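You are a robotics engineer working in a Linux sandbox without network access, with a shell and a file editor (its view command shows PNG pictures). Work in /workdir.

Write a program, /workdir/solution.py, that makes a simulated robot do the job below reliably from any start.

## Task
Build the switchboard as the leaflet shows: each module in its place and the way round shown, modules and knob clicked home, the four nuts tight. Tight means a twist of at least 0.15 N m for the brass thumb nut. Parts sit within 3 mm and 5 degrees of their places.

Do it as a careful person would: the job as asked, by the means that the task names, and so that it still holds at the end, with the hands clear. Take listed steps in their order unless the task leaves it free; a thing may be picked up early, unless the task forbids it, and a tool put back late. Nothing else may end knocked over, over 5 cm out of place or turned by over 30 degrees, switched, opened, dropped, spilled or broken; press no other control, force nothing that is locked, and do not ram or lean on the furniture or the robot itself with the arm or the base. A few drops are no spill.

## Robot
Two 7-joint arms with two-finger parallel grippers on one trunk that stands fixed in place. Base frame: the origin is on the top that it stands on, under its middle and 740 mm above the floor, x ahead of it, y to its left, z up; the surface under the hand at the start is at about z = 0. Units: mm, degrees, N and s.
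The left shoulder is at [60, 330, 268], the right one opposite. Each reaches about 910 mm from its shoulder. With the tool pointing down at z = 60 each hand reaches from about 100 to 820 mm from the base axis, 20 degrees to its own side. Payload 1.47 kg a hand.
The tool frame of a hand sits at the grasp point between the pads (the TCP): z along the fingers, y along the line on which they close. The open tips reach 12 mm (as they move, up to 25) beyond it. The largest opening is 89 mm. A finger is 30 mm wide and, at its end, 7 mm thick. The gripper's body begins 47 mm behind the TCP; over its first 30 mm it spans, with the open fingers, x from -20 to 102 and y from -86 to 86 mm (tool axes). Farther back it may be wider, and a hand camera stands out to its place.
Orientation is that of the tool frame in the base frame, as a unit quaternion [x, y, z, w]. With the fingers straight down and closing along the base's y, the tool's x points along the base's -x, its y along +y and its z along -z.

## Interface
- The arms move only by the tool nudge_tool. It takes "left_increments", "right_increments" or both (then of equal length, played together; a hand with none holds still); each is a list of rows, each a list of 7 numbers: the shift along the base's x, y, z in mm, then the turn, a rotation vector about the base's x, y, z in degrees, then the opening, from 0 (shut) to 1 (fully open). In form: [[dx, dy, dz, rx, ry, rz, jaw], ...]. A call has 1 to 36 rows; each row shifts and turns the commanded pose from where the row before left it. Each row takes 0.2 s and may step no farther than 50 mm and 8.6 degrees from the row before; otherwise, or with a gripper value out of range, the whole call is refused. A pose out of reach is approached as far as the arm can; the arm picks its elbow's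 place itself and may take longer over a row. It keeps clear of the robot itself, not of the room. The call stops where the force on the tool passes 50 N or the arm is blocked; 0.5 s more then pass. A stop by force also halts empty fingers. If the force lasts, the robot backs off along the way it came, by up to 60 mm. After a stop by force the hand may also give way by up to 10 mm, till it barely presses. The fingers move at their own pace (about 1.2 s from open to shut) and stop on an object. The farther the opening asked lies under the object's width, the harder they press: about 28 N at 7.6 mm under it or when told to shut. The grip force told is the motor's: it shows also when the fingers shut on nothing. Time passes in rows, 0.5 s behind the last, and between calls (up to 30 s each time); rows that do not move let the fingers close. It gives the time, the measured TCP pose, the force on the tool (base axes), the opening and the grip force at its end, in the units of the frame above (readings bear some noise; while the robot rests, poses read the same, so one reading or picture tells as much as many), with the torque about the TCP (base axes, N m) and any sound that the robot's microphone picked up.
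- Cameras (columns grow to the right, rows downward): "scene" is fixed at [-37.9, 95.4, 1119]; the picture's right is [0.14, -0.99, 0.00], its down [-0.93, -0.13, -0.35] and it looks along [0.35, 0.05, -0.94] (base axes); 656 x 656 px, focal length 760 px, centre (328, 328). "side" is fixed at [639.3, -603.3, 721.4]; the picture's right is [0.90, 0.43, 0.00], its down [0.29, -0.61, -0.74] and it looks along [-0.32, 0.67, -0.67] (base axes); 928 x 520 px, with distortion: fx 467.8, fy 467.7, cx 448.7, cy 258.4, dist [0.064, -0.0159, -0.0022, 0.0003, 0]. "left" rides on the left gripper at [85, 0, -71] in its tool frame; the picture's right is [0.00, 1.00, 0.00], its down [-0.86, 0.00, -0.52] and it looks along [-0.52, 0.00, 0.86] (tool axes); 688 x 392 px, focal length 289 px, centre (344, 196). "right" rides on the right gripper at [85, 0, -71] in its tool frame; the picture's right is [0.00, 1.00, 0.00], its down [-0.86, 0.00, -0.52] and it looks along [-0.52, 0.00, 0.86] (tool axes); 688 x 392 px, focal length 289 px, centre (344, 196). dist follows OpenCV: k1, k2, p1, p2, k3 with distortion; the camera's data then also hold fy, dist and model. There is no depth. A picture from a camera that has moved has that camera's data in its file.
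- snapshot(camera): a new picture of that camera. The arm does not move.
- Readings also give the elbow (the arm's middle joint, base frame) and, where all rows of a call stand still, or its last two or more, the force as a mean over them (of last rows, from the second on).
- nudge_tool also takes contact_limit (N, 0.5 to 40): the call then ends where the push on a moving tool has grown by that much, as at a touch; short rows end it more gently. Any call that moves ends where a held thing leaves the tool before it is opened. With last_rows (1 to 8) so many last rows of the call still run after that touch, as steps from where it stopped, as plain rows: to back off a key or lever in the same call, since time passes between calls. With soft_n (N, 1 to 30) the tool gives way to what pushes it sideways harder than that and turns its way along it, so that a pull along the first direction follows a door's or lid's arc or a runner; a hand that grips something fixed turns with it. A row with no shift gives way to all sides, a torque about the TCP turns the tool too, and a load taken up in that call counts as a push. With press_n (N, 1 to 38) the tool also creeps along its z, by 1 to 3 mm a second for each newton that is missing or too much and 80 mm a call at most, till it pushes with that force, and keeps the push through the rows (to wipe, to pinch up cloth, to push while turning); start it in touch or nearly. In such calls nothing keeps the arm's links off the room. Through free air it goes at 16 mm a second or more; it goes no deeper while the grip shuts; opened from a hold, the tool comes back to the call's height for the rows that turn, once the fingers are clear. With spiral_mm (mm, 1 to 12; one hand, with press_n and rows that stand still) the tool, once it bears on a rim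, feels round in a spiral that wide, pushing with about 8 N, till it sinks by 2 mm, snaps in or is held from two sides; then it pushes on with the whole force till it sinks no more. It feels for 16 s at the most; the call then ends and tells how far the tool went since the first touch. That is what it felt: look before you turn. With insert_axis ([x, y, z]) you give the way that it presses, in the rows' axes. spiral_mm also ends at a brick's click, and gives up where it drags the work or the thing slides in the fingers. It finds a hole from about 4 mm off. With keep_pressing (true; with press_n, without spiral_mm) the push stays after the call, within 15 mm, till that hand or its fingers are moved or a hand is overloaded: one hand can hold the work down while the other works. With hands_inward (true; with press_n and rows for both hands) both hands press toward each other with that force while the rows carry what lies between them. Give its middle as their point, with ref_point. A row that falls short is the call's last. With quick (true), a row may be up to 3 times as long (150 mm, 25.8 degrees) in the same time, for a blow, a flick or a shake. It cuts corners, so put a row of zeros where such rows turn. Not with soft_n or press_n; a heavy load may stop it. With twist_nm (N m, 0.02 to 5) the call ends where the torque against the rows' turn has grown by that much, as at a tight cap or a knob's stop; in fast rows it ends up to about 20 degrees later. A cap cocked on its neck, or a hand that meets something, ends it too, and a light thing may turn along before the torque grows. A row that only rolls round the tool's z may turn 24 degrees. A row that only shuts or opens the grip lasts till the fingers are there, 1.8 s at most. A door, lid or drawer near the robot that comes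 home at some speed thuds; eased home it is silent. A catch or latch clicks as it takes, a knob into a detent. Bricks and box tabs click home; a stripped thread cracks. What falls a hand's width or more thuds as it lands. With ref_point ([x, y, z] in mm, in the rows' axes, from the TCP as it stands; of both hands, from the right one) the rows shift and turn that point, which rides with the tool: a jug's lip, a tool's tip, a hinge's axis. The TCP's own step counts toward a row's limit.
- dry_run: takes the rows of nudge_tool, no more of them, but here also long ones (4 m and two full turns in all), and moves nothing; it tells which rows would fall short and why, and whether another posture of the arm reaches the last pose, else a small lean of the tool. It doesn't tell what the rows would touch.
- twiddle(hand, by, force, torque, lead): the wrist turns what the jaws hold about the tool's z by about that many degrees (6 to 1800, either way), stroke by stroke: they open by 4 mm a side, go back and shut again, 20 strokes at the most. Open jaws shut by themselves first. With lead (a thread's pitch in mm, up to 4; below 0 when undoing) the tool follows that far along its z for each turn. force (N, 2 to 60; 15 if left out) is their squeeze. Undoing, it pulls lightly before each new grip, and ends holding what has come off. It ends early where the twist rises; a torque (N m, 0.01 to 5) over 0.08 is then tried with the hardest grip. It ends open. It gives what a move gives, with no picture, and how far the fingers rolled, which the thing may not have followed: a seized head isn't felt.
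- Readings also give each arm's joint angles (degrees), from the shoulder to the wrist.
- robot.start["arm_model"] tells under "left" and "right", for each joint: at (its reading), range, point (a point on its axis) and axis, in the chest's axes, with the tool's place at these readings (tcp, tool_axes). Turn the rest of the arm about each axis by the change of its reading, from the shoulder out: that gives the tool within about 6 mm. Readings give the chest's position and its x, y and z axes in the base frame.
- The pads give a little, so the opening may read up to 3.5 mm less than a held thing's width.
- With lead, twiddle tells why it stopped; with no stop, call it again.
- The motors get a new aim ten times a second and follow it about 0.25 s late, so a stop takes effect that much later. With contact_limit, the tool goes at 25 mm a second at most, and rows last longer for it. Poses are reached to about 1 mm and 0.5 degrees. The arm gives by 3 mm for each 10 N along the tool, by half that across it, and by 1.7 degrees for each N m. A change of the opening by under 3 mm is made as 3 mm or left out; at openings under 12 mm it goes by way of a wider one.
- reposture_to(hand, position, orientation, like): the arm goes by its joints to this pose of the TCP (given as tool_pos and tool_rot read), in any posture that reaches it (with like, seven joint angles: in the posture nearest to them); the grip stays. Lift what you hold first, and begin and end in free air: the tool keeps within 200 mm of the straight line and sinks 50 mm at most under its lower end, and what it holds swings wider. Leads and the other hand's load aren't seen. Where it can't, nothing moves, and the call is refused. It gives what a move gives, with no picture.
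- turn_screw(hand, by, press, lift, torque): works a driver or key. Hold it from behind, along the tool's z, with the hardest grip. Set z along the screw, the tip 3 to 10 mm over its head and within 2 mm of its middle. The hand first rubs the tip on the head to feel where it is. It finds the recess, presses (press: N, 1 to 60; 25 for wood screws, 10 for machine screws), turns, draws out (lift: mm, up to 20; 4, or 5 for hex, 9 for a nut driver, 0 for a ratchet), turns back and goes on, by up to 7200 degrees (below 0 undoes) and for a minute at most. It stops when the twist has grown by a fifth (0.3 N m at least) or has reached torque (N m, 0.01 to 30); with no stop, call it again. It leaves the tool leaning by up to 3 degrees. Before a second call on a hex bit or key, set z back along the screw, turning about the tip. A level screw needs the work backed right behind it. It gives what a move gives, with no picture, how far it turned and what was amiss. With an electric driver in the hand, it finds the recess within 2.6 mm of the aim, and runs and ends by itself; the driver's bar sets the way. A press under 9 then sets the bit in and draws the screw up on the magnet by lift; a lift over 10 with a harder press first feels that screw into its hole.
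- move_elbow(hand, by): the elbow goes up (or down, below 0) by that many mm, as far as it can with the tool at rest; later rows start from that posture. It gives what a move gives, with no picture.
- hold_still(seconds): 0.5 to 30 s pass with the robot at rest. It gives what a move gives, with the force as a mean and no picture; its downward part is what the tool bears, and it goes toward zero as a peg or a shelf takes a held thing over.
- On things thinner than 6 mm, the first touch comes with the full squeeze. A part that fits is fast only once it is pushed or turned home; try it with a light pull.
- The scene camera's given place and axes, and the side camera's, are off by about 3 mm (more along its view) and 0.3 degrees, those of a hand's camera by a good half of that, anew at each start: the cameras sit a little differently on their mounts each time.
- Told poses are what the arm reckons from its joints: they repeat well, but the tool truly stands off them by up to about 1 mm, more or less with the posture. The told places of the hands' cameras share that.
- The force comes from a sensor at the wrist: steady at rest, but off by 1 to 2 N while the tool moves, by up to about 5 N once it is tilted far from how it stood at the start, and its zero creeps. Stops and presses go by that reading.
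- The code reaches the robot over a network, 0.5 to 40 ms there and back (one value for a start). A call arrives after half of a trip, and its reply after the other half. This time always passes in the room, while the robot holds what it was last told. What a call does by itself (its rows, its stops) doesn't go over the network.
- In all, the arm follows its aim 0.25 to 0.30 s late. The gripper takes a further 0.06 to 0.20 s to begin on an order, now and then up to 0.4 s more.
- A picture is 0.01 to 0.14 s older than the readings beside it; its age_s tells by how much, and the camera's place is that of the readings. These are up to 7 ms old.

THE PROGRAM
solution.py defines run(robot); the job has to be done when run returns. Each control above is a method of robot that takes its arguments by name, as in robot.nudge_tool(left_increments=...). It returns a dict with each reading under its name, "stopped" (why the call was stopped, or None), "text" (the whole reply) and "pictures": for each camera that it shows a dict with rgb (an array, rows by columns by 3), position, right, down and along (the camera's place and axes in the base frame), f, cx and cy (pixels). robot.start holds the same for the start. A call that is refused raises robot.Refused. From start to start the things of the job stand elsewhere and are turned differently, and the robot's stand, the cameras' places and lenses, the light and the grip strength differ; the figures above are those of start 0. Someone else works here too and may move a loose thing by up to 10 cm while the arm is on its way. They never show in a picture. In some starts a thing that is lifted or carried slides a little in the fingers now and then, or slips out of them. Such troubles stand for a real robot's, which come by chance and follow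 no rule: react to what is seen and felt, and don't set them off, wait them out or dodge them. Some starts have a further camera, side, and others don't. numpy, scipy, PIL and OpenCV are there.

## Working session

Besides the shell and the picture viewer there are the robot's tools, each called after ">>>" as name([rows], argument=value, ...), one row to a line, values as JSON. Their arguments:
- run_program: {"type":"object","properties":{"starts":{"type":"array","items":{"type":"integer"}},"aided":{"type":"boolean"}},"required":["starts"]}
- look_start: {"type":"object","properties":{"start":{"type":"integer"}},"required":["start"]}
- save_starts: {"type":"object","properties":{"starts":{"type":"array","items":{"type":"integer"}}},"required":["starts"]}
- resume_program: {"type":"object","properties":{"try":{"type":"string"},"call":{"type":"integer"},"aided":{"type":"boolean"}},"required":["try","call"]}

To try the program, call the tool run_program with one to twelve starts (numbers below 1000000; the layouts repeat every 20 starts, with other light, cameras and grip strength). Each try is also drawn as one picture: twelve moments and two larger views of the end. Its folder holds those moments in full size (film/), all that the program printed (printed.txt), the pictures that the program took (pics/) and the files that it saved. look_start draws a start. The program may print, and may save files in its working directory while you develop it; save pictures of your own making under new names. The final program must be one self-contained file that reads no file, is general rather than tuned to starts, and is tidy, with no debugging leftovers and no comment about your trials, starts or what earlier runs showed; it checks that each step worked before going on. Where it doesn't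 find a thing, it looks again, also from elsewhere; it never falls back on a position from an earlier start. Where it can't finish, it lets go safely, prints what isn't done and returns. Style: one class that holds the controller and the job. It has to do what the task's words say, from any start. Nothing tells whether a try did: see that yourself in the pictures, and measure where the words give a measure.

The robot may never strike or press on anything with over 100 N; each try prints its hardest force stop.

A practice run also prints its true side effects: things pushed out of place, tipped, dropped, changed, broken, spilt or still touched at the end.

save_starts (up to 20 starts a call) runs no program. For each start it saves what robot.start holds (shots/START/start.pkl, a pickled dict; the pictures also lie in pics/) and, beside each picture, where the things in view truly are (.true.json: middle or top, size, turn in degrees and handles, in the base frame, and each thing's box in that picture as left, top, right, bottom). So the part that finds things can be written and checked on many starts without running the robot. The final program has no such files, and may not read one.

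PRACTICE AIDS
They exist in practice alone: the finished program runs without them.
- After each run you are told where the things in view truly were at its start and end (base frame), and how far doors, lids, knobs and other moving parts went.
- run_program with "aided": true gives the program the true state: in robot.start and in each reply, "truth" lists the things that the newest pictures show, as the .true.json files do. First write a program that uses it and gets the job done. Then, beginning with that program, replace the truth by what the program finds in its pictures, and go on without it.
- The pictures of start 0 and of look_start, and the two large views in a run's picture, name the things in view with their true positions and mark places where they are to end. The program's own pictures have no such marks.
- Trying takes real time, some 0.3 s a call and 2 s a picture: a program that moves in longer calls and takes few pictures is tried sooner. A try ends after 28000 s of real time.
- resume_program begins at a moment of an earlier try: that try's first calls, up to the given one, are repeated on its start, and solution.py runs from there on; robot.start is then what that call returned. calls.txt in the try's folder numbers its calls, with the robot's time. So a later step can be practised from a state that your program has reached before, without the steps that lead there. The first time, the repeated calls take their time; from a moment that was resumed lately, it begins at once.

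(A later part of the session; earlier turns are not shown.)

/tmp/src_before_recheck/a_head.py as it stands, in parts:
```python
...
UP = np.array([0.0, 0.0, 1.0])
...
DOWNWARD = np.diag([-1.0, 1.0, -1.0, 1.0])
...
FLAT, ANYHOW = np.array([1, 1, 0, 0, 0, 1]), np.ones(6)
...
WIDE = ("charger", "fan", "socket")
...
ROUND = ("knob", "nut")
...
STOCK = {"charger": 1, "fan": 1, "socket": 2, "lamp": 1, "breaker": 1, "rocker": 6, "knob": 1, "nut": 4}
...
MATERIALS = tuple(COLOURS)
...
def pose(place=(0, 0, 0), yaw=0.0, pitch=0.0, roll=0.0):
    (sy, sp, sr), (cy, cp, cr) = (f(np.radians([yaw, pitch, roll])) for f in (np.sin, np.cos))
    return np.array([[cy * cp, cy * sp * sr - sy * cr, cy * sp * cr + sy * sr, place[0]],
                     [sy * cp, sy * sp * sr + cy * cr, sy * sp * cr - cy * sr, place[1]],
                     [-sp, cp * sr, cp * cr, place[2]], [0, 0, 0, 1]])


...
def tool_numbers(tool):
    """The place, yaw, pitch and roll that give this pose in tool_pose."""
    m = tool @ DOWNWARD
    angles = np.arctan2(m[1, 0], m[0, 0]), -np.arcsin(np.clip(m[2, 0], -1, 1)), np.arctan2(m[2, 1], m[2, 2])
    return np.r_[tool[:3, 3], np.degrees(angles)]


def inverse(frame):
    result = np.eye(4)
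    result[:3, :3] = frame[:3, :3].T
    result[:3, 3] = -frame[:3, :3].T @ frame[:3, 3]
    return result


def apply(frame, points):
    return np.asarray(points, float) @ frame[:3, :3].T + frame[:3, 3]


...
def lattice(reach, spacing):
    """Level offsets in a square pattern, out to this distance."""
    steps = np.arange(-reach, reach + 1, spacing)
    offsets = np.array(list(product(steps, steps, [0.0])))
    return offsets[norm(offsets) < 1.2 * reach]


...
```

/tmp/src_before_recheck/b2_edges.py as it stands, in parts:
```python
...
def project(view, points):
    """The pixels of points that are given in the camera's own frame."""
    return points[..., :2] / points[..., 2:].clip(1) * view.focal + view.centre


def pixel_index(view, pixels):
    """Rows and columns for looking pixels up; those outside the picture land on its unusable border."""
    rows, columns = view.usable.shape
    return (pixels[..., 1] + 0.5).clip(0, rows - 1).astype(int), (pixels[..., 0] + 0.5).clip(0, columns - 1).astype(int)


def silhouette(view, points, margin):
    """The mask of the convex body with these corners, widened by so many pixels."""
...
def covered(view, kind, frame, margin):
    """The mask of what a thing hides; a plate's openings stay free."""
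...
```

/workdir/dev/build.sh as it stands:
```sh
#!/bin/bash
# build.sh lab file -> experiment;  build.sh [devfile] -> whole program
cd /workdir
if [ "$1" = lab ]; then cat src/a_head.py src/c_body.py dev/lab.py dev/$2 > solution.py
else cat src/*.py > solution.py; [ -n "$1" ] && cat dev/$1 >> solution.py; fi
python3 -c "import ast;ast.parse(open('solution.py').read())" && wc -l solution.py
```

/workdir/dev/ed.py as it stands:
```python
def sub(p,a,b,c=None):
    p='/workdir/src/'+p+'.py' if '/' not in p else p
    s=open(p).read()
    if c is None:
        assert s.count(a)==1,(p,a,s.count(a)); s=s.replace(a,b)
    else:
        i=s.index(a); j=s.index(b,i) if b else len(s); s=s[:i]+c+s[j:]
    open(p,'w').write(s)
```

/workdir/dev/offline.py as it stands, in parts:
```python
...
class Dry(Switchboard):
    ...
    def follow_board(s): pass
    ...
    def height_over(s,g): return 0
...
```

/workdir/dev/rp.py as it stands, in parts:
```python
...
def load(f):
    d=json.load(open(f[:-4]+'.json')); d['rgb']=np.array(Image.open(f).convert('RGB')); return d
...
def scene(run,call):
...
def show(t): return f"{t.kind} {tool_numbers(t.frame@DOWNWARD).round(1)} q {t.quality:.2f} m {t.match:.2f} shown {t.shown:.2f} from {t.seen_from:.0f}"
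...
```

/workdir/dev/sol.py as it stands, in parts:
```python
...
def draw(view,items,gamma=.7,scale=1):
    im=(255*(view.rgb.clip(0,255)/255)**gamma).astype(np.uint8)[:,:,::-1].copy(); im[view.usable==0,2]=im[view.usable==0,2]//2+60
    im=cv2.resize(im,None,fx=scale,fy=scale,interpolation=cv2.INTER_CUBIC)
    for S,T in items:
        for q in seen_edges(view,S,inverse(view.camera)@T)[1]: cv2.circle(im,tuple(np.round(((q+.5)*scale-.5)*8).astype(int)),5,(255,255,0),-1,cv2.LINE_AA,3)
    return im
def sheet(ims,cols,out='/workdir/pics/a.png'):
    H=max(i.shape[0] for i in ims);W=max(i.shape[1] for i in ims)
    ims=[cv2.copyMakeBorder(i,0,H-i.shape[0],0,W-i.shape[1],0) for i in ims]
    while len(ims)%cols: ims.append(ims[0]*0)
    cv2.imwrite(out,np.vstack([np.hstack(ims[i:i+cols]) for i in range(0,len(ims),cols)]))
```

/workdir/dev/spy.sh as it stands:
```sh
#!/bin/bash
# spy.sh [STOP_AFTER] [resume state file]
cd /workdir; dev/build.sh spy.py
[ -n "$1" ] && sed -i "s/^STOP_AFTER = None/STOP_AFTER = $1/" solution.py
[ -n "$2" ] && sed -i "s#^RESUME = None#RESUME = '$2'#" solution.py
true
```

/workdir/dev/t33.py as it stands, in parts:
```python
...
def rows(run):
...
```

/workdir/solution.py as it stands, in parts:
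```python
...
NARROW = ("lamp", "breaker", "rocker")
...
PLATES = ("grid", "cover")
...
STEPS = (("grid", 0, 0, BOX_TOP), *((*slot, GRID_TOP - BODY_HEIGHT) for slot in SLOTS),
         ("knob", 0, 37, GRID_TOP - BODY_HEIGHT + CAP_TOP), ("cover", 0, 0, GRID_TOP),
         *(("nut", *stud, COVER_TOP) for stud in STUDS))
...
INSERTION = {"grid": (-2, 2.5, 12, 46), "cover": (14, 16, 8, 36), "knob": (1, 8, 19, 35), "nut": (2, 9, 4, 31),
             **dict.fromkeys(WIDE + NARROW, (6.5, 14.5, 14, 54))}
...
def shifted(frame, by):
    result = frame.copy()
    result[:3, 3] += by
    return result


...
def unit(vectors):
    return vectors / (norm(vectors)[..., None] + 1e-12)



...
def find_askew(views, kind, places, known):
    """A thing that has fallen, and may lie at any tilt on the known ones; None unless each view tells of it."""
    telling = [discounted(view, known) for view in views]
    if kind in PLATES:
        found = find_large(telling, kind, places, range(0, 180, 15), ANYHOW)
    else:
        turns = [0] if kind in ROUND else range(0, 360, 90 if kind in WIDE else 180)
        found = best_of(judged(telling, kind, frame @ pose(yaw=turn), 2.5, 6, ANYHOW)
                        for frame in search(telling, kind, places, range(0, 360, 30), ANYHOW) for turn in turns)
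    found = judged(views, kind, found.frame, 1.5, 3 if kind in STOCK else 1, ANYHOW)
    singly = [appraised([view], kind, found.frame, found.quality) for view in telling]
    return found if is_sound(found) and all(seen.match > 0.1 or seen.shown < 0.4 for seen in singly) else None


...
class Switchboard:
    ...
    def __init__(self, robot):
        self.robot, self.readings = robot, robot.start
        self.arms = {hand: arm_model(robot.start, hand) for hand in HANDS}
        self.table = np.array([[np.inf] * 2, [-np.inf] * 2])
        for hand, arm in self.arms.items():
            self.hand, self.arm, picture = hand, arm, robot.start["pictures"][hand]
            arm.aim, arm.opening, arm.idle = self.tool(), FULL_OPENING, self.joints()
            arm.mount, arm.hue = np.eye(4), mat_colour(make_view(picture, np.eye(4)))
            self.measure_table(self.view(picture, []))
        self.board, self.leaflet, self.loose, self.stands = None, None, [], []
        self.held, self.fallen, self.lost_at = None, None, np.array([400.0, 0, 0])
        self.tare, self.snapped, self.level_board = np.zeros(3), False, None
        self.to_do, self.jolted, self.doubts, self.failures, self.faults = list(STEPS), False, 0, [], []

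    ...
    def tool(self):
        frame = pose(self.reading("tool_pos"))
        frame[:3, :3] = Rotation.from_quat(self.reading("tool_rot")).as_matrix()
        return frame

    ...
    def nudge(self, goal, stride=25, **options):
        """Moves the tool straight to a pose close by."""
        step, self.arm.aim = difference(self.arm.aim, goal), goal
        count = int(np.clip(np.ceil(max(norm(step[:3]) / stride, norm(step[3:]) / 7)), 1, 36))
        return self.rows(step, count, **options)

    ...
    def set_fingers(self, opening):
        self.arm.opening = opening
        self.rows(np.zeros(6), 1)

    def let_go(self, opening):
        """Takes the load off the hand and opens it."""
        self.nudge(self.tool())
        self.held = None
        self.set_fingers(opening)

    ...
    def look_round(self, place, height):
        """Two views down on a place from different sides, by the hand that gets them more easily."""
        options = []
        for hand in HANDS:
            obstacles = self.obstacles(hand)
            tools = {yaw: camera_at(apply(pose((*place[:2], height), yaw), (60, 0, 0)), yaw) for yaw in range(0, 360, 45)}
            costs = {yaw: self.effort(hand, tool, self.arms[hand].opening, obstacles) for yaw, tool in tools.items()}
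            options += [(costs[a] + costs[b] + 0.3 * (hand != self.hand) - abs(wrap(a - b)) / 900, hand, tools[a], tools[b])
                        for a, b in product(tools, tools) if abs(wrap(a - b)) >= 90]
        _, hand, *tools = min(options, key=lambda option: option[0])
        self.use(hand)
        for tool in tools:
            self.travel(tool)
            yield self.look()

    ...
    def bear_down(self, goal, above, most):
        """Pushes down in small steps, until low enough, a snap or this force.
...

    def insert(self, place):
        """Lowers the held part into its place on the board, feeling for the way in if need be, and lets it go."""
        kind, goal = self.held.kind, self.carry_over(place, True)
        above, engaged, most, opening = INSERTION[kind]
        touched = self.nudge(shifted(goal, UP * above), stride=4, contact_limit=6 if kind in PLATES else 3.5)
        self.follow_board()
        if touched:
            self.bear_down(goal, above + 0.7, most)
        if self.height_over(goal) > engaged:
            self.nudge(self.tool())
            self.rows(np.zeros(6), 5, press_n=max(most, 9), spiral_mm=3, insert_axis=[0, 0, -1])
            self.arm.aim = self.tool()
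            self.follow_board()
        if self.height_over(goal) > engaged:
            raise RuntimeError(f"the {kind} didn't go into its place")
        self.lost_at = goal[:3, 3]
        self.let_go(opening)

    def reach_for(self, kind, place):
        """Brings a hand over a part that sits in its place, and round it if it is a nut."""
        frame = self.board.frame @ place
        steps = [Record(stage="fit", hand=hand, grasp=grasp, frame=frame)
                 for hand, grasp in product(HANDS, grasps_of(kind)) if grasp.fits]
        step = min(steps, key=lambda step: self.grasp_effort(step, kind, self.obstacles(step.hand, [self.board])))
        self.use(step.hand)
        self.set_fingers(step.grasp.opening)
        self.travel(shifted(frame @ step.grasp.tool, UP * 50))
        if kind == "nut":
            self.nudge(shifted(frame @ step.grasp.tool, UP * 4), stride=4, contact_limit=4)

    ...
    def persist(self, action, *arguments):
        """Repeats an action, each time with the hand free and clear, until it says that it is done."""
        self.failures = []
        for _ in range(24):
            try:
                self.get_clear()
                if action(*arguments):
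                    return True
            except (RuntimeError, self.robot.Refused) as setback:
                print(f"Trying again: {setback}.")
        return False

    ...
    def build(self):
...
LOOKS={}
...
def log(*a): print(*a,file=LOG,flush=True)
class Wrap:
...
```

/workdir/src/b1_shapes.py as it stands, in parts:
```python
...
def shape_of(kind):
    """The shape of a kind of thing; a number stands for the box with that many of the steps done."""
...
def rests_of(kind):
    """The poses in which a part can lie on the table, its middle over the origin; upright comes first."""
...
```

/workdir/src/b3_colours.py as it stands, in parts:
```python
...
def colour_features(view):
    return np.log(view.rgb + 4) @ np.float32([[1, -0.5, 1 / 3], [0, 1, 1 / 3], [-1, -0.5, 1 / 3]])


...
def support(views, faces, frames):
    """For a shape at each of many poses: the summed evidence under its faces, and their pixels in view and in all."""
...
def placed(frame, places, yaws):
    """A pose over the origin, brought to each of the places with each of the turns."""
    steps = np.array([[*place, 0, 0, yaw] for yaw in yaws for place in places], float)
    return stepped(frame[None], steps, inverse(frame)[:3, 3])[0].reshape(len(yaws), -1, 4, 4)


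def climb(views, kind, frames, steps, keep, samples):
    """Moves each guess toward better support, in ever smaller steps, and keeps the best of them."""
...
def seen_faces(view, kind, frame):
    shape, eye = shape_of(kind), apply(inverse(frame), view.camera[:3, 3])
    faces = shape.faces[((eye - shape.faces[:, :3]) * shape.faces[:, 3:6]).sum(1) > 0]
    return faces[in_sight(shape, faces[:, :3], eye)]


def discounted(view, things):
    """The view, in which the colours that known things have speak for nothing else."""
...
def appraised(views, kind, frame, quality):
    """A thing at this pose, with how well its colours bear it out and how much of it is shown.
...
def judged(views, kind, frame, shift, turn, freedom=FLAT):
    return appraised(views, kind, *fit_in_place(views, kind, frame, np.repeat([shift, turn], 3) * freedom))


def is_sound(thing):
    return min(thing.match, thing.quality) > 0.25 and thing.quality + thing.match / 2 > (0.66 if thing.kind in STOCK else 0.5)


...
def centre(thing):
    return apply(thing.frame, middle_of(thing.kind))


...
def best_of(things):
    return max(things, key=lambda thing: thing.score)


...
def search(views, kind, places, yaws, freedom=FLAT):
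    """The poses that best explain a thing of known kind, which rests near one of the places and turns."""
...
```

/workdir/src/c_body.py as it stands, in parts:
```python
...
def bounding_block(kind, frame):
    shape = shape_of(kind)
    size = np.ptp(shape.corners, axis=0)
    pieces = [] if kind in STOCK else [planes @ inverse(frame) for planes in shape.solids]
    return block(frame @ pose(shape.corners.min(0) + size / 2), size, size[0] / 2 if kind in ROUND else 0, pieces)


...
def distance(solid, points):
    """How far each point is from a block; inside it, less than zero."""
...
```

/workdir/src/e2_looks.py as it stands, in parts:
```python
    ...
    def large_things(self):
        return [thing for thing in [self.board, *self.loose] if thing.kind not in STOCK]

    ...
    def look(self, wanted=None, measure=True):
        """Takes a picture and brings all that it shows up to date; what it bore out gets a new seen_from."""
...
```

View /workdir/pics/a.png

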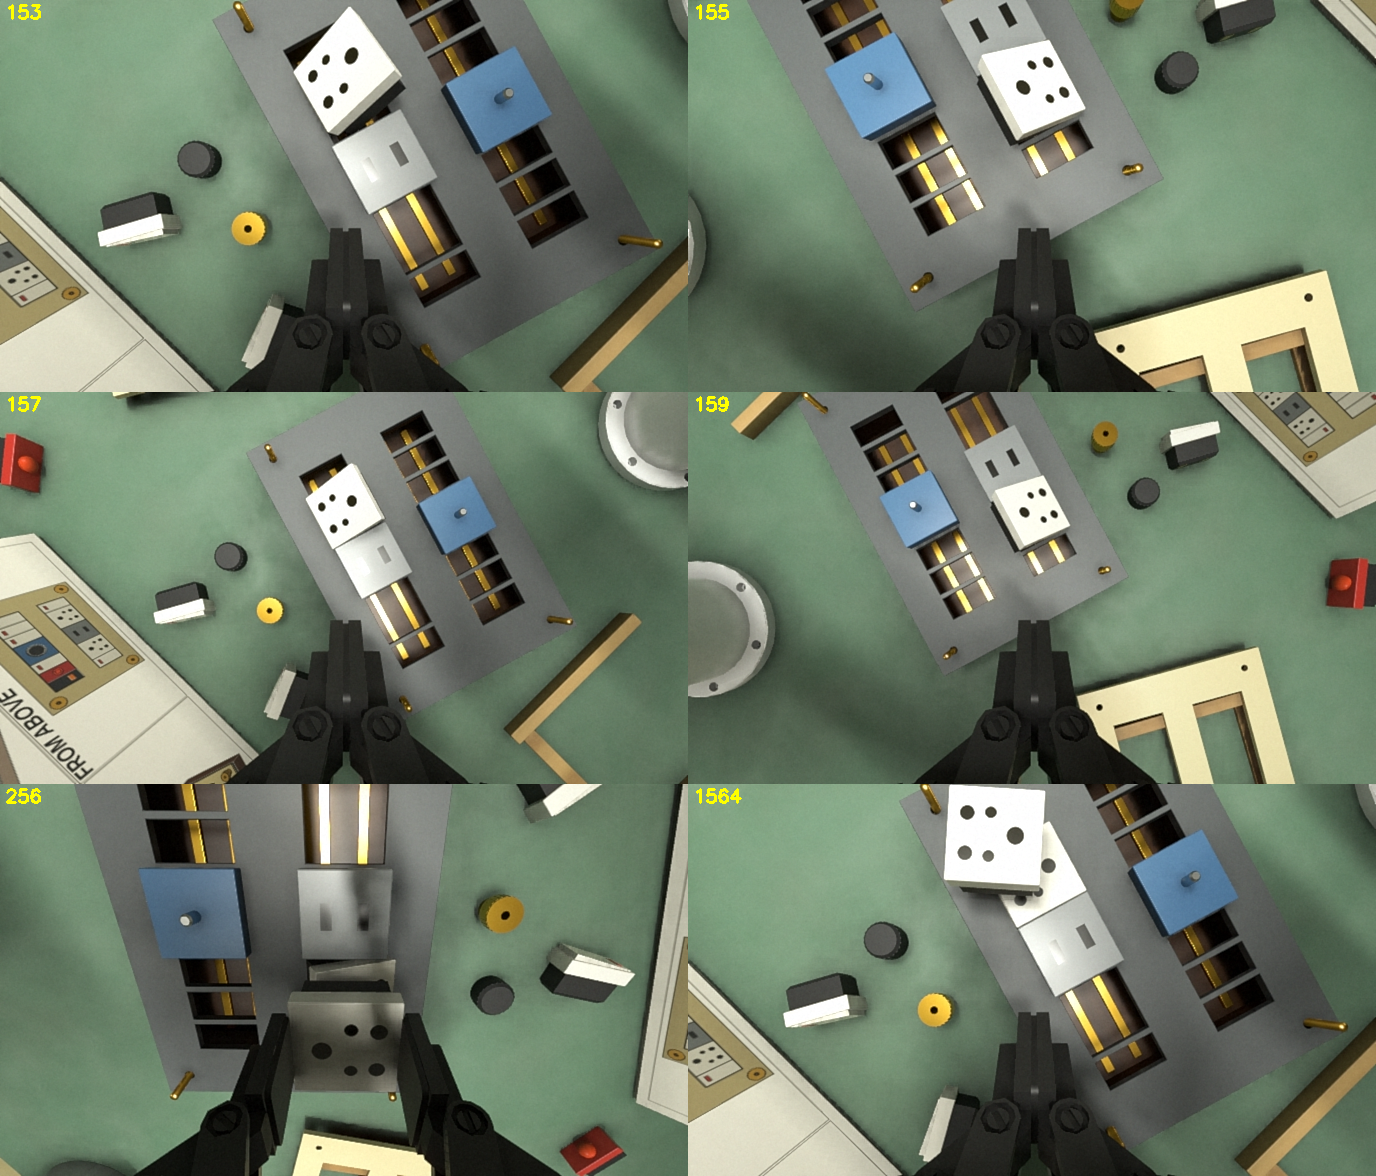

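```bash
cd /workdir/dev; cat sol.py | head -30; cat > t34.py <<'EOF'
import sys; A=sys.argv[1:]; sys.argv=['x']
from rp import *
run,kind=A[0],A[1]; place=np.array([float(v) for v in A[2].split(',')]+[0]); reach=int(A[3]); views=[]
for c in A[4:]:
    s,pic=scene(run,int(c)); views.append(s.look())
print(show(s.board)); print([ (t.kind,centre(t).round()) for t in s.loose if t.kind==kind])
for view, thing in product(views, s.loose):
    if thing.kind in STOCK: view.open[covered(view, thing.kind, thing.frame, 1)] = 0
places = place + lattice(reach, 10)
for thing in s.large_things():
    beneath = distance(bounding_block(thing.kind, thing.frame), places + UP * 17) < 0
    places[beneath, 2] = 50 if thing is s.board else 19
telling=[discounted(v,s.large_things()) for v in views]
t=time.time(); fr=search(telling,kind,places,range(0,360,30),ANYHOW); print('t',time.time()-t)
turns = [0] if kind in ROUND else range(0, 360, 90 if kind in WIDE else 180)
c=sorted((judged(telling, kind, f @ pose(yaw=turn), 2.5, 6, ANYHOW) for f in fr for turn in turns),key=lambda t:-t.score)
for f in fr[:4]: print(' guess',tool_numbers(f@DOWNWARD).round())
for x in c[:4]: print(show(x),round(x.score))
found=judged(views,kind,c[0].frame,1.5,3,ANYHOW); print('final',show(found),is_sound(found),[ (round(a.match,2),round(a.shown,2)) for a in (appraised([v],kind,found.frame,found.quality) for v in telling)])
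sheet([draw(v,[(shape_of(kind),found.frame)],scale=1) for v in views],2)
EOF
python t34.py 029_start14 socket 346,181 150 157 159;  python t34.py 029_start14 socket 400,213 150 161 163; sed -n '226,420p' ../runs/029_start14/log.txt | grep -c inspect
```

```text
import glob,pickle,time,sys,os
exec(''.join(open(f).read() for f in sorted(glob.glob('/workdir/src/*.py'))))
np.set_printoptions(suppress=True,linewidth=200,precision=2)
NAMES={'wooden':'box','module':'grid','cover':'cover','rocker':'rocker','five-pin':'socket','trip':'breaker','fan':'fan','pilot':'lamp','charging':'charger','regulator':'knob'}
def true_frame(t):
    k=NAMES[t['name'].split()[0]]; x,y,z=t['centre']
    if t['tilt']>45:
        zc=17.5 if k=='breaker' else 16
        return k,pose((x,y,8.72+zc*.122),t['yaw'],-83)@pose((0,0,-zc))
    return k,pose((x,y,14 if k in('grid','cover') else 0),t['yaw'])
def blind(view,tool,w):
    for b in finger_blocks(w): view.usable[silhouette(view,apply(tool,corners(b)),4)]=0
def draw(view,items,gamma=.7,scale=1):
    im=(255*(view.rgb.clip(0,255)/255)**gamma).astype(np.uint8)[:,:,::-1].copy(); im[view.usable==0,2]=im[view.usable==0,2]//2+60
    im=cv2.resize(im,None,fx=scale,fy=scale,interpolation=cv2.INTER_CUBIC)
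    for S,T in items:
        for q in seen_edges(view,S,inverse(view.camera)@T)[1]: cv2.circle(im,tuple(np.round(((q+.5)*scale-.5)*8).astype(int)),5,(255,255,0),-1,cv2.LINE_AA,3)
    return im
def sheet(ims,cols,out='/workdir/pics/a.png'):
    H=max(i.shape[0] for i in ims);W=max(i.shape[1] for i in ims)
    ims=[cv2.copyMakeBorder(i,0,H-i.shape[0],0,W-i.shape[1],0) for i in ims]
    while len(ims)%cols: ims.append(ims[0]*0)
    cv2.imwrite(out,np.vstack([np.hstack(ims[i:i+cols]) for i in range(0,len(ims),cols)]))
3 [322.6 234.8   0.   73.3  -0.    0. ] q 0.61 m 0.90 shown 0.36 from 178
[('socket', array([483., 673.,  16.]))]
t 2.523695945739746
 guess [ 305.  186.  106. -152.   -8. -160.]
 guess [ 307.  185.  101. -132.  -20. -167.]
 guess [ 312.  160.   99.  122.  -23. -170.]
 guess [322. 204. 106.  32.  -9. 163.]
socket [311.4 180.1 105.5  64.   20.5 169.2] q 0.15 m 0.56 shown 1.00 from 180 95
socket [ 311.4  180.1  105.5 -116.   -20.5 -169.2] q 0.15 m 0.56 shown 1.00 from 180 95
socket [ 309.6  185.6  100.2 -126.5  -23.4 -163.2] q 0.15 m 0.57 shown 1.00 from 186 87
socket [309.6 185.6 100.2  53.5  23.4 163.2] q 0.15 m 0.57 shown 1.00 from 186 87
final socket [311.3 180.1 106.3  64.3  20.  169.4] q 0.15 m 0.56 shown 1.00 from 179 False [(np.float64(0.58), np.float64(1.0)), (np.float64(0.54), np.float64(1.0))]
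3 [322.6 234.8   0.   73.3  -0.    0. ] q 0.61 m 0.90 shown 0.36 from 178
[('socket', array([483., 673.,  16.]))]
t 2.6333346366882324
 guess [318. 306.  91. 162. -10. 156.]
 guess [322. 300.  81. 132. -55. 151.]
 guess [ 331.  305.   83.  149.  -61. -161.]
 guess [323. 299.  78. 103. -64. 166.]
socket [ 328.5  303.    83.9  159.4  -64.6 -174.2] q 0.23 m 0.45 shown 1.00 from 233 175
socket [328.5 303.   83.9 -20.6  64.6 174.2] q 0.23 m 0.45 shown 1.00 from 233 175
socket [ 329.3  301.3   82.5 -103.6   -4.5  113. ] q 0.19 m 0.46 shown 1.00 from 234 126
socket [ 329.3  301.3   82.5   76.4    4.5 -113. ] q 0.19 m 0.46 shown 1.00 from 234 126
final socket [ 327.9  303.1   82.3  159.2  -65.8 -174.1] q 0.23 m 0.45 shown 1.00 from 235 False [(np.float64(0.45), np.float64(1.0)), (np.float64(0.45), np.float64(1.0))]
16
```

```bash
cd /workdir/dev; cat >> t34.py <<'EOF'
if os.environ.get('MORE'):
    faces=shape_of(kind).faces[:120]
    for rest in rests_of(kind):
        starts=[]
        for frames in placed(rest,places,range(0,360,30)): starts+=list(frames[np.argsort(-support(telling,faces,frames)[0])[:3]])
        res=climb(telling,kind,np.array(starts),np.repeat((4,10),3)*ANYHOW,3,260)
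        for sc,f in res[:3]:
            b=best_of(judged(telling, kind, f @ pose(yaw=turn), 2.5, 6, ANYHOW) for turn in turns)
            print(round(sc),tool_numbers(f@DOWNWARD).round(),'->',show(b),round(b.score))
    v=telling[0]; cv2.imwrite('/workdir/pics/a.png',np.hstack([(127+127*v.evidence[MATERIALS.index(m)])*v.open for m in ('white','black')]))
EOF
MORE=1 python t34.py 029_start14 socket 346,181 150 157 159 | tail -18
```

```text
6230 [331. 187.  64.  91. -27.  32.] -> socket [334.3 186.7  60.1  92.3 -29.   28.2] q 0.18 m 0.63 shown 1.00 from 227 125
6101 [332. 195.  67. 109. -35.  34.] -> socket [ 331.8  189.4   70.  -132.6  -35.   -41.3] q 0.15 m 0.61 shown 1.00 from 218 91
6082 [336. 196.  74.  26. -16.  30.] -> socket [330.4 194.4  76.4  29.  -11.6  37.7] q 0.13 m 0.56 shown 1.00 from 213 68
7886 [ 318.  167.   96. -178.  -50.  180.] -> socket [316.6 169.   95.8  -9.1  52.3 167.6] q 0.11 m 0.58 shown 0.97 from 187 49
7710 [ 315.  179.   93. -179.  -61. -153.] -> socket [ 312.5  179.3   91.4 -174.5  -67.8 -151.6] q 0.15 m 0.57 shown 0.98 from 193 81
7631 [ 313.  164.   96. -176.  -41.  147.] -> socket [ 314.2  160.5   94.8    0.9   42.5 -141.5] q 0.11 m 0.53 shown 1.00 from 187 43
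8542 [ 305.  186.  106. -152.   -8. -160.] -> socket [303.7 181.5 106.7  27.4  -1.2 161.8] q 0.11 m 0.57 shown 1.00 from 179 56
8328 [ 307.  185.  101. -132.  -20. -167.] -> socket [ 309.6  185.6  100.2 -126.5  -23.4 -163.2] q 0.15 m 0.57 shown 1.00 from 186 87
8305 [ 312.  160.   99.  122.  -23. -170.] -> socket [ 308.8  163.3  100.2   35.9   11.1 -157. ] q 0.12 m 0.55 shown 1.00 from 182 58
7187 [304. 171.  93.   2.  35. 148.] -> socket [307.2 174.9  87.6  -7.3  37.7 135.3] q 0.11 m 0.57 shown 0.97 from 196 45
6966 [ 318.  167.   94.   76.   44. -139.] -> socket [318.8 170.4  96.6 -36.2  24.9 128.5] q 0.13 m 0.57 shown 0.97 from 187 70
6964 [300. 171.  89.  24.  36. 151.] -> socket [301.4 170.4  85.7  23.7  42.7 152.2] q 0.11 m 0.57 shown 0.96 from 197 44
7180 [ 317.  172.   88.   90.    4. -134.] -> socket [ 313.5  167.8   89.7   87.4    3.9 -137.1] q 0.12 m 0.56 shown 0.99 from 193 55
6920 [ 327.  176.   86.  145.  -33. -140.] -> socket [324.7 179.6  85.1 -32.8  38.1 136.9] q 0.16 m 0.55 shown 1.00 from 200 95
6537 [ 309.  160.   93.  109.   24. -129.] -> socket [ 312.3  159.8   89.8  164.4  -46.6 -137.1] q 0.10 m 0.57 shown 0.89 from 192 37
8179 [318. 169.  98. -62. -14. 117.] -> socket [ 316.8  171.7   94.   175.4  -68.5 -138.5] q 0.14 m 0.61 shown 0.94 from 190 77
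7803 [315. 162.  95. -89.  -3. 124.] -> socket [ 314.4  164.3   91.4   87.2   10.6 -125.9] q 0.13 m 0.58 shown 0.96 from 191 60
7627 [320. 163.  90. -74.   8. 127.] -> socket [321.4 164.8  86.4 -76.9   6.  117.6] q 0.10 m 0.59 shown 0.99 from 196 38[ WARN:0@13.316] global loadsave.cpp:1063 imwrite_ Unsupported depth image for selected encoder is fallbacked to CV_8U.
```

View /workdir/pics/a.png

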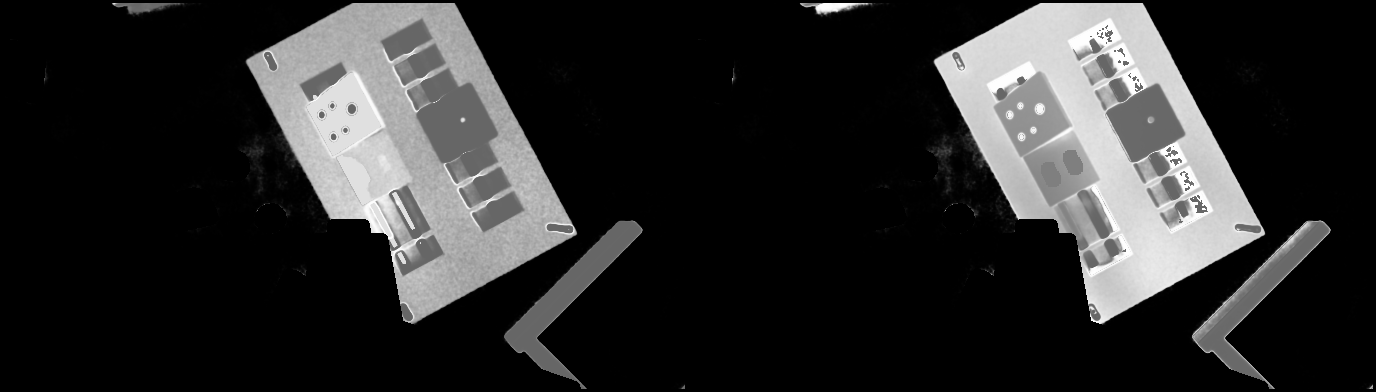

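```bash
cd /workdir/runs; for r in 0[12]*_start*; do [ -f $r/log.txt ] && awk -v r=$r -v lk=$([ -f $r/looks.pkl ] && echo L || echo -) '/ snapshot$/{a=b;b=substr($1,2)} /  inspect/{ins=$2" "$3","$4} /FALLEN/{getline; print r,lk,ins,a,b,"|",$0}' $r/log.txt; done | cut -c1-190; head -3 ../dev/e1[3-7].py | cut -c1-160
```

```text
024_start0 L cover 255,-58 708 710 |     cover at 245.9 -78.2 14.9 72.6 0.4 -0.1 q 0.61 m 0.96 from 214 err 0.9 -0.1 0.4 yaw 179.6 tilt 0
024_start5 L socket 400,685 210 212 |     socket at 422.1 527.2 -2.1 -98.5 5.3 -1.2 q 0.43 m 0.73 from 233 err 2.1 -0.1 -2.2 yaw -0.5 tilt 0
025_start19 L cover 217,-394 836 838 |     cover at 217.3 -382.9 13.8 90.8 -0.1 0.0 q 0.82 m 0.97 from 211 err -0.7 0.1 -0.7 yaw 179.8 tilt 0
025_start19 L cover 216,-392 879 881 |     cover at 215.2 -381.8 14.0 91.1 -0.1 0.0 q 0.81 m 0.97 from 212 err -0.8 0.2 -0.5 yaw -179.9 tilt 0
025_start3 L cover 224,-384 782 784 |     cover at 229.9 -375.6 13.5 90.4 0.2 0.4 q 0.74 m 0.97 from 215 err -1.0 1.4 -1.0 yaw -179.6 tilt 0
029_start14 L socket 600,683 242 244 |     socket at 487.1 672.7 0.6 1.7 -7.1 0.9 q 0.56 m 0.88 from 227 err 2.4 -0.6 0.5 yaw -0.3 tilt 0
029_start23 L rocker 275,-130 635 638 |     rocker at 277.6 -119.4 54.8 168.7 -7.2 24.5 q 0.62 m 0.95 from 175 err 1.6 -0.2 0.2 yaw 0.7 tilt 26
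==> ../dev/e13.py <==

def run(robot):
    L = Lab(robot); h = 'right'

==> ../dev/e14.py <==


import pickle

==> ../dev/e15.py <==


import pickle, re

==> ../dev/e16.py <==


def run(robot):

==> ../dev/e17.py <==

class Flip(Spy):
    def step_to(s,part,want):
```

```bash
cd /workdir/runs; for r in 029_start* 028_start*; do echo $r $(stat -c %y $r/pics/000_left.png | cut -c12-19) $(stat -c %y $r/state_*.pkl 2>/dev/null | sort | sed -n '1p;$p' | cut -c12-19) $(stat -c %y $r/log.txt | cut -c12-19); done; cat ../dev/e17.py; python3 - <<'EOF'
import pickle
s=pickle.load(open('/workdir/shots/0/start.pkl','rb')); print([k for k in s])
EOF
```

```text
029_start10 00:00:00 20:33:42 21:46:30 21:56:51
029_start14 00:00:00 20:33:48 23:22:29 23:35:17
029_start15 00:00:00 20:34:05 21:28:10 21:37:59
029_start17 00:00:00 20:33:39 21:33:53 21:48:57
029_start22 00:00:00 20:33:48 21:28:17 21:38:09
029_start23 00:00:00 20:34:00 21:16:17 21:17:58
029_start33 00:00:00 20:33:22 21:31:00 21:40:02
029_start39 00:00:00 20:33:16 21:35:22 21:46:03
028_start24 00:00:00 20:08:58
028_start29 00:00:00 20:10:38
028_start4 00:00:00 20:09:17
028_start7 00:00:00 20:07:28

class Flip(Spy):
    def step_to(s,part,want):
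        obs={h:s.obstacles(h,[part]) for h in HANDS}; places=s.resting_places(part,()); best=[]
        for hand,g in product(HANDS,grasps_of(part.kind)):
            if not is_workable(part.frame@g.tool) or g.cost>.9 or abs((part.frame@g.tool)[2,1])>.2: continue
            for rest,options in places:
                R=pose(yaw=-g.side)
                if want(rest) and is_workable(rest@R@g.tool): best+=[(g.cost+d+.2*(hand!=s.hand)+abs((rest@R@g.tool)[2,1]),hand,g,f@R) for f,d in options]
        best.sort(key=lambda b:b[0]); cache={}
        for c,hand,g,f in best:
            if (hand,id(g)) not in cache: cache[hand,id(g)]=s.grasp_effort(Record(stage='put',hand=hand,grasp=g,frame=part.frame),part.kind,obs[hand])
            if cache[hand,id(g)]<2 and s.grasp_effort(Record(stage='put',hand=hand,grasp=g,frame=f),part.kind,obs[hand])<2:
                m=Record(part=part,hand=hand,grasp=g,frame=f,stage='put',whole_cost=c); s.pick(m); s.set_down(f); return s.loose[-1]
        raise RuntimeError('no move')
    def overturn(s,kind,p):
        part=min(s.seek(kind),key=lambda t:norm(centre(t)-p[0])); p[0]=centre(part)
        log('OVERTURN',kind,F(part.frame[2,2]))
        up=part.frame[2,2]>.9
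        if part.frame[2,2]<-.9: return True
        part=s.step_to(part,(lambda r:abs(r[2,2])<.9) if up else (lambda r:r[2,2]<-.9)); p[0]=centre(part)
        return not up
    def right(s,kind,p):
        part=min(s.seek(kind),key=lambda t:norm(centre(t)-p[0])); p[0]=centre(part)
        log('RIGHT',kind,F(part.frame[2,2])); seat=max((pose(pl) for k,*pl in STEPS if k==kind),key=lambda T:(s.board.frame@T)[0,3])
        m=s.plan(part,seat)
        if part.frame[2,2]>.9: s.use(m.hand); s.travel(shifted(part.frame@m.grasp.tool,UP*HOVER)); s.confirms(part); return part.frame[2,2]>.9
        s.pick(m); s.set_down(m.frame); p[0]=m.frame[:3,3]
    def tries(s,f,*a):
        s.failures=[]
        for _ in range(7):
            try:
                s.get_clear()
                if f(*a): return
            except RuntimeError as e: log('SETBACK',repr(e)); print(e)
    def build(s):
        s.persist(s.survey,cycle((300,)))
        s.board.frame=pose((400,-400*np.sign(s.board.frame[1,3]),0)) if 0 else s.board.frame
        for kind in ('nut','knob'):
            p=[centre(max(s.seek(kind),key=lambda t:min(s.effort(h,off_the_table(t.frame@g.tool,22),35,s.obstacles(h,[t])) for h in HANDS for g in grasps_of(kind) if g.cost==.06)<2))]; s.tries(s.overturn,kind,p)
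            part=min(s.parts(kind),key=lambda t:norm(centre(t)-p[0])); keep=part.frame.copy()
            log('PICTURES',kind,F(p[0]))
            list(s.look_round(p[0],280))
            s.tries(s.right,kind,p)
        s.get_clear(); s.park()
def run(robot):
    s=Flip(Wrap(robot))
    try: s.build()
    except Exception: print(traceback.format_exc()[-700:]); log(traceback.format_exc())
    pickle.dump(LOOKS,open('looks.pkl','wb')); log('END')
['stopped', 'text', 'clock', 'left_tool_pos', 'left_tool_rot', 'left_contact_force', 'left_ft_torque', 'left_width', 'left_gripper_force', 'left_joint angles', 'left_elbow', 'right_tool_pos', 'right_tool_rot', 'right_contact_force', 'right_ft_torque', 'right_width', 'right_gripper_force', 'right_joint angles', 'right_elbow', 'chest position', 'chest axes', 'pictures', 'arm_model']
```

```bash
cd /workdir/dev; python - <<'EOF'
from t33 import *
for run in ('029_start33','029_start39'):
    for step,kind,top,z0,seq in rows('../runs/'+run):
        after=[s for s in seq if s['w']<40]
        k=next((k for k,s in enumerate(after) if s['snap']),None)
        if k and step in (2,3,5,6,7,9,11,12): print(step,kind[:4],' '.join(f"{s['p'][2]-after[k]['p'][2]:.1f}:{s['F'][2]-after[1]['F'][2]:.0f}" for s in after[2:k+1]))
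EOF
```

```text
2 fan 1.4:1 1.4:2 1.3:4 1.3:5 1.3:8 1.2:11 1.2:13 1.2:16 1.1:18 1.1:18 1.0:22 1.0:24 0.9:26 0.7:28 0.0:30
3 sock 0.8:1 0.8:2 0.7:4 0.9:6 0.9:7 0.9:8 0.8:10 0.8:13 0.8:15 0.7:18 0.6:20 0.6:23 0.4:25 0.2:26 0.0:28
5 lamp 5.4:1 5.4:3 5.4:5 5.4:8 5.3:12 5.3:13 5.1:17 3.6:18 0.0:14
6 brea 5.7:0 5.6:2 5.5:6 5.5:7 5.4:9 4.7:13 4.3:15 0.0:10
7 rock 6.0:0 5.7:2 5.5:5 5.4:7 5.3:9 5.2:11 4.3:15 2.8:14 0.0:13
9 rock 5.7:0 5.5:1 5.4:2 5.3:4 5.4:7 5.2:9 4.9:10 4.2:12 3.5:14 3.3:16 0.0:13
11 rock 5.8:-0 5.6:2 5.5:4 5.3:7 5.3:9 5.0:10 4.2:15 3.8:16 0.0:13
12 rock 5.3:0 4.8:1 4.7:3 4.5:5 4.4:7 4.4:9 4.0:13 2.4:13 0.0:11
2 fan 1.2:1 1.1:3 1.1:5 1.3:8 1.2:10 1.2:13 1.1:17 1.1:21 1.0:24 0.9:25 0.0:29
3 sock 1.5:1 1.4:2 1.4:4 1.4:7 1.3:9 1.3:13 1.2:16 1.1:20 0.0:21
5 lamp 6.3:0 5.3:0 5.3:3 5.3:5 5.2:9 5.1:11 4.4:14 3.6:18 2.8:18 0.0:16
6 brea 6.2:0 6.2:2 6.2:6 6.0:8 5.7:8 4.8:12 4.4:14 0.0:13
7 rock 6.8:0 6.1:1 5.9:3 5.9:5 5.9:6 5.6:8 5.1:11 4.2:14 1.3:11 0.0:13
9 rock 6.3:1 6.2:2 6.1:4 6.0:5 5.9:7 5.5:9 5.1:11 4.9:13 4.1:16 4.0:18 0.0:14
11 rock 7.1:0 6.7:1 6.6:3 6.3:5 6.1:7 5.8:9 4.9:12 4.4:15 3.4:18 0.0:15
12 rock 5.9:0 5.1:1 5.0:3 4.9:5 5.0:6 4.5:8 3.8:12 2.4:14 0.0:12
```

```bash
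cd /workdir/dev; python - <<'EOF'
from ed import sub
sub('b3_colours','def discounted(','def appraised(','''def discounted(view, things):
    """The view, in which whatever looks like the known things where they are speaks for nothing else."""
    evidence, features = view.evidence.copy(), colour_features(view)
    for thing in things:
        faces = seen_faces(view, thing.kind, thing.frame)
        pixels = project(view, apply(inverse(view.camera) @ thing.frame, faces[:, :3]))
        holes = silhouette(view, apply(thing.frame, shape_of(thing.kind).corners), 0)
        for material in set(faces[:, 7].astype(int)):
            dots = np.zeros_like(view.usable)
            dots[pixel_index(view, pixels[faces[:, 7] == material])] = 1
            if (dots := dots * view.usable).any():
                mask = cv2.dilate(dots, np.ones((11, 11), np.uint8)) > 0
                unlike = np.square((features[mask] - np.median(features[dots > 0], axis=0)) / (0.12, 0.08, 0.4)).sum(1)
                evidence[:, mask] -= (evidence[:, mask].clip(-0.3) + 0.3) / (1 + unlike ** 2)
                evidence[material, mask] = view.evidence[material, mask].clip(None, 0)
                holes &= cv2.erode(np.uint8(mask), np.ones((7, 7), np.uint8)) == 0
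        evidence[MATERIALS.index("black"), holes] = evidence[MATERIALS.index("black"), holes].clip(None, 0)
    return Record(**{**vars(view), "evidence": evidence})


''')
EOF
MORE=1 python t34.py 029_start14 socket 346,181 150 157 159 2>&1 | head -16 | cut -c1-200
```

```text
[ WARN:0@13.228] global loadsave.cpp:1063 imwrite_ Unsupported depth image for selected encoder is fallbacked to CV_8U.
3 [322.6 234.8   0.   73.3  -0.    0. ] q 0.61 m 0.90 shown 0.36 from 178
[('socket', array([483., 673.,  16.]))]
t 2.7759757041931152
 guess [335. 177.  50. 177. -29.   2.]
 guess [338. 185.  44.  80. -11.  22.]
 guess [335. 186.  51.  75. -12.  38.]
 guess [347. 175.  50. -96. -15.   6.]
socket [337.4 184.   40.2  73.   -1.7  25.4] q 0.69 m 0.61 shown 1.00 from 246 2213
socket [337.1 182.8  40.3  73.5   1.1  25.3] q 0.67 m 0.61 shown 1.00 from 246 2088
socket [337.  182.   40.8  73.6   2.   25.2] q 0.65 m 0.61 shown 1.00 from 246 1996
socket [ 337.5  183.9   40.4 -106.9    1.7  -25.3] q 0.56 m 0.56 shown 1.00 from 246 1374
final socket [337.5 184.2  40.2  72.9  -2.1  25.4] q 0.67 m 0.79 shown 1.00 from 247 True [(np.float64(0.57), np.float64(1.0)), (np.float64(0.65), np.float64(1.0))]
4034 [338. 185.  44.  80. -11.  22.] -> socket [337.4 184.   40.2  73.   -1.7  25.4] q 0.69 m 0.61 shown 1.00 from 246 2213
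4010 [347. 174.  54. -98. -19.   6.] -> socket [349.  173.3  53.   74.3  20.1 -10.3] q 0.28 m 0.44 shown 1.00 from 234 291
4010 [347. 174.  54. -98. -19.   6.] -> socket [349.  173.3  53.   74.3  20.1 -10.3] q 0.28 m 0.44 shown 1.00 from 234 291
```

View /workdir/pics/a.png

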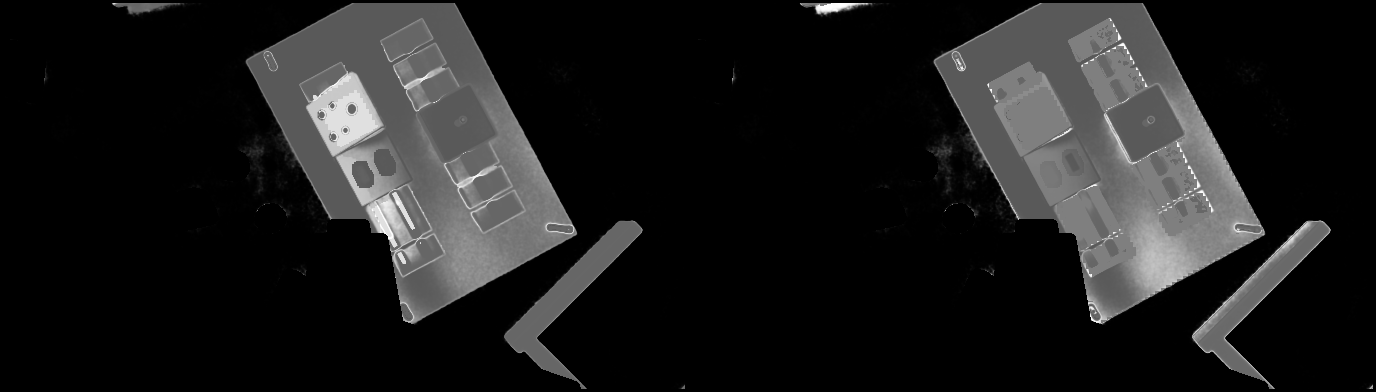

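```bash
cd /workdir/dev; python - <<'EOF'
from ed import sub
sub('b3_colours','''    return found if is_sound(found) and all(seen.match > 0.1 or seen.shown < 0.4 for seen in singly) else None''',
'''    return found if is_sound(found) and found.shown > 0.4 and all(seen.match > 0.1 or seen.shown < 0.4 for seen in singly) else None''')
sub('e3_job','    def insert(self, place):','    def reach_for(','''    def insert(self, place):
        """Lowers the held part into its place on the board, feeling for the way in if need be, and lets it go.

        A narrow module is tight in its slot, so once it is in the mouth it is pushed on in one stroke.
        """
        kind, goal = self.held.kind, self.carry_over(place, True)
        above, engaged, most, opening = INSERTION[kind]
        self.lost_at = goal[:3, 3]
        touched = self.nudge(shifted(goal, UP * above), stride=4, contact_limit=6 if kind in PLATES else 3.5)
        if touched and kind in NARROW and self.height_over(goal) < engaged + 1:
            self.nudge(shifted(goal, 1.4 * unit(self.arm.foot - goal[:3, 3]) - UP * 9), stride=5, contact_limit=24)
            self.nudge(self.tool())
        self.follow_board()
        if touched:
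            self.bear_down(goal, above + 0.7, most)
        if self.height_over(goal) > engaged:
            self.nudge(self.tool())
            self.rows(np.zeros(6), 5, press_n=max(most, 9), spiral_mm=3, insert_axis=[0, 0, -1])
            self.arm.aim = self.tool()
            self.follow_board()
        if self.height_over(goal) > engaged:
            raise RuntimeError(f"the {kind} didn't go into its place")
        self.let_go(opening)

''')
sub('e2_looks','''for yaw in range(0, 360, 45)}''','''for yaw in range(self.setbacks % 3 * 15, 360, 45)}''')
sub('e1_moves','''        self.to_do, self.jolted, self.doubts, self.failures, self.faults = list(STEPS), False, 0, [], []''',
'''        self.to_do, self.jolted, self.faults = list(STEPS), False, []
        self.setbacks, self.doubts, self.failures = 0, 0, []''')
sub('e3_job','''                print(f"Trying again: {setback}.")''','''                self.setbacks += 1
                print(f"Trying again: {setback}.")''')
EOF
cat > e18.py <<'EOF'

class Dropper(Spy):
    def carry_over(s,place,on_board):
        goal=super().carry_over(place,on_board); n=s.board.kind
        if on_board and n in s.plan_drops:
            s.plan_drops.remove(n); kind=s.held.kind; r=s.rng.choice([8,20,40,65]); a=s.rng.uniform(0,6.3)
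            s.nudge(shifted(s.arm.aim,[r*np.cos(a),r*np.sin(a),0])); s.held=None; s.set_fingers(s.arm.opening+8); s.rows(np.zeros(6),4)
            s.lost_at=s.tool()[:3,3]; log('LET FALL',kind,r,'after',s.robot.n); s.began=s.robot.n
            raise RuntimeError(f'let {kind} fall')
        return goal
    def look_round(s,p,h):
        for v in super().look_round(p,h):
            tr=s.robot.truth; tr=tr['things'] if isinstance(tr,dict) else tr
            s.truths[s.robot.n]=tr
            yield v
    def do_step(s,kind,seat):
        if s.robot.n>1350 or s.board.kind>=15 or time.process_time()>800: raise KeyboardInterrupt
        return super().do_step(kind,seat)
    def insert(s,place):
        n=s.robot.n; super().insert(place); log('INSERTED',s.board.kind,'snapped',s.snapped,'calls',s.robot.n-n)
def run(robot):
    s=Dropper(Wrap(robot)); s.rng=np.random.default_rng(int(abs(robot.start['pictures']['scene']['position'][0])*1000)); s.truths={}
    s.plan_drops=[int(s.rng.integers(1,5)),int(s.rng.integers(5,7)),int(s.rng.integers(7,10)),int(s.rng.integers(10,13)),13]
    try: s.build()
    except KeyboardInterrupt: pass
    except Exception: print(traceback.format_exc()[-700:]); log(traceback.format_exc())
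    pickle.dump(LOOKS,open('looks.pkl','wb')); pickle.dump(s.truths,open('truths.pkl','wb')); log('END',s.faults,s.board.kind,'cpu',time.process_time())
EOF
./spy.sh; cat e18.py >> ../solution.py; sed -i 's/print(f"Trying again: {setback}.")/pass/' ../solution.py; python -c "import ast;ast.parse(open('/workdir/solution.py').read())"; OMP_NUM_THREADS=1 timeout 200 python offline.py 3 9 2>&1 | cut -c1-100,400-; python - <<'EOF'
import json; print(json.load(open('/workdir/shots/0/pics/000_scene.true.json'))[:2] if isinstance(json.load(open('/workdir/shots/0/pics/000_scene.true.json')),list) else list(json.load(open('/workdir/shots/0/pics/000_scene.true.json'))))
EOF
```

```text
1967 solution.py
3 t20 sw81 [56/27] nutR~2.3 [56/27] BOXr0.0 griR1.0 chaR1.0 fanR1.2 socR1.0 socL1.1 lamR~2.6 lamR1.0
9 t17 sw74 [8/27] BOXr0.0 griR1.2 chaR1.0 fanR1.0 socR1.0 socL1.1 lamL~2.1 lamL1.0 breL~3.2 breL1.0 
['time_s', 'things']
```

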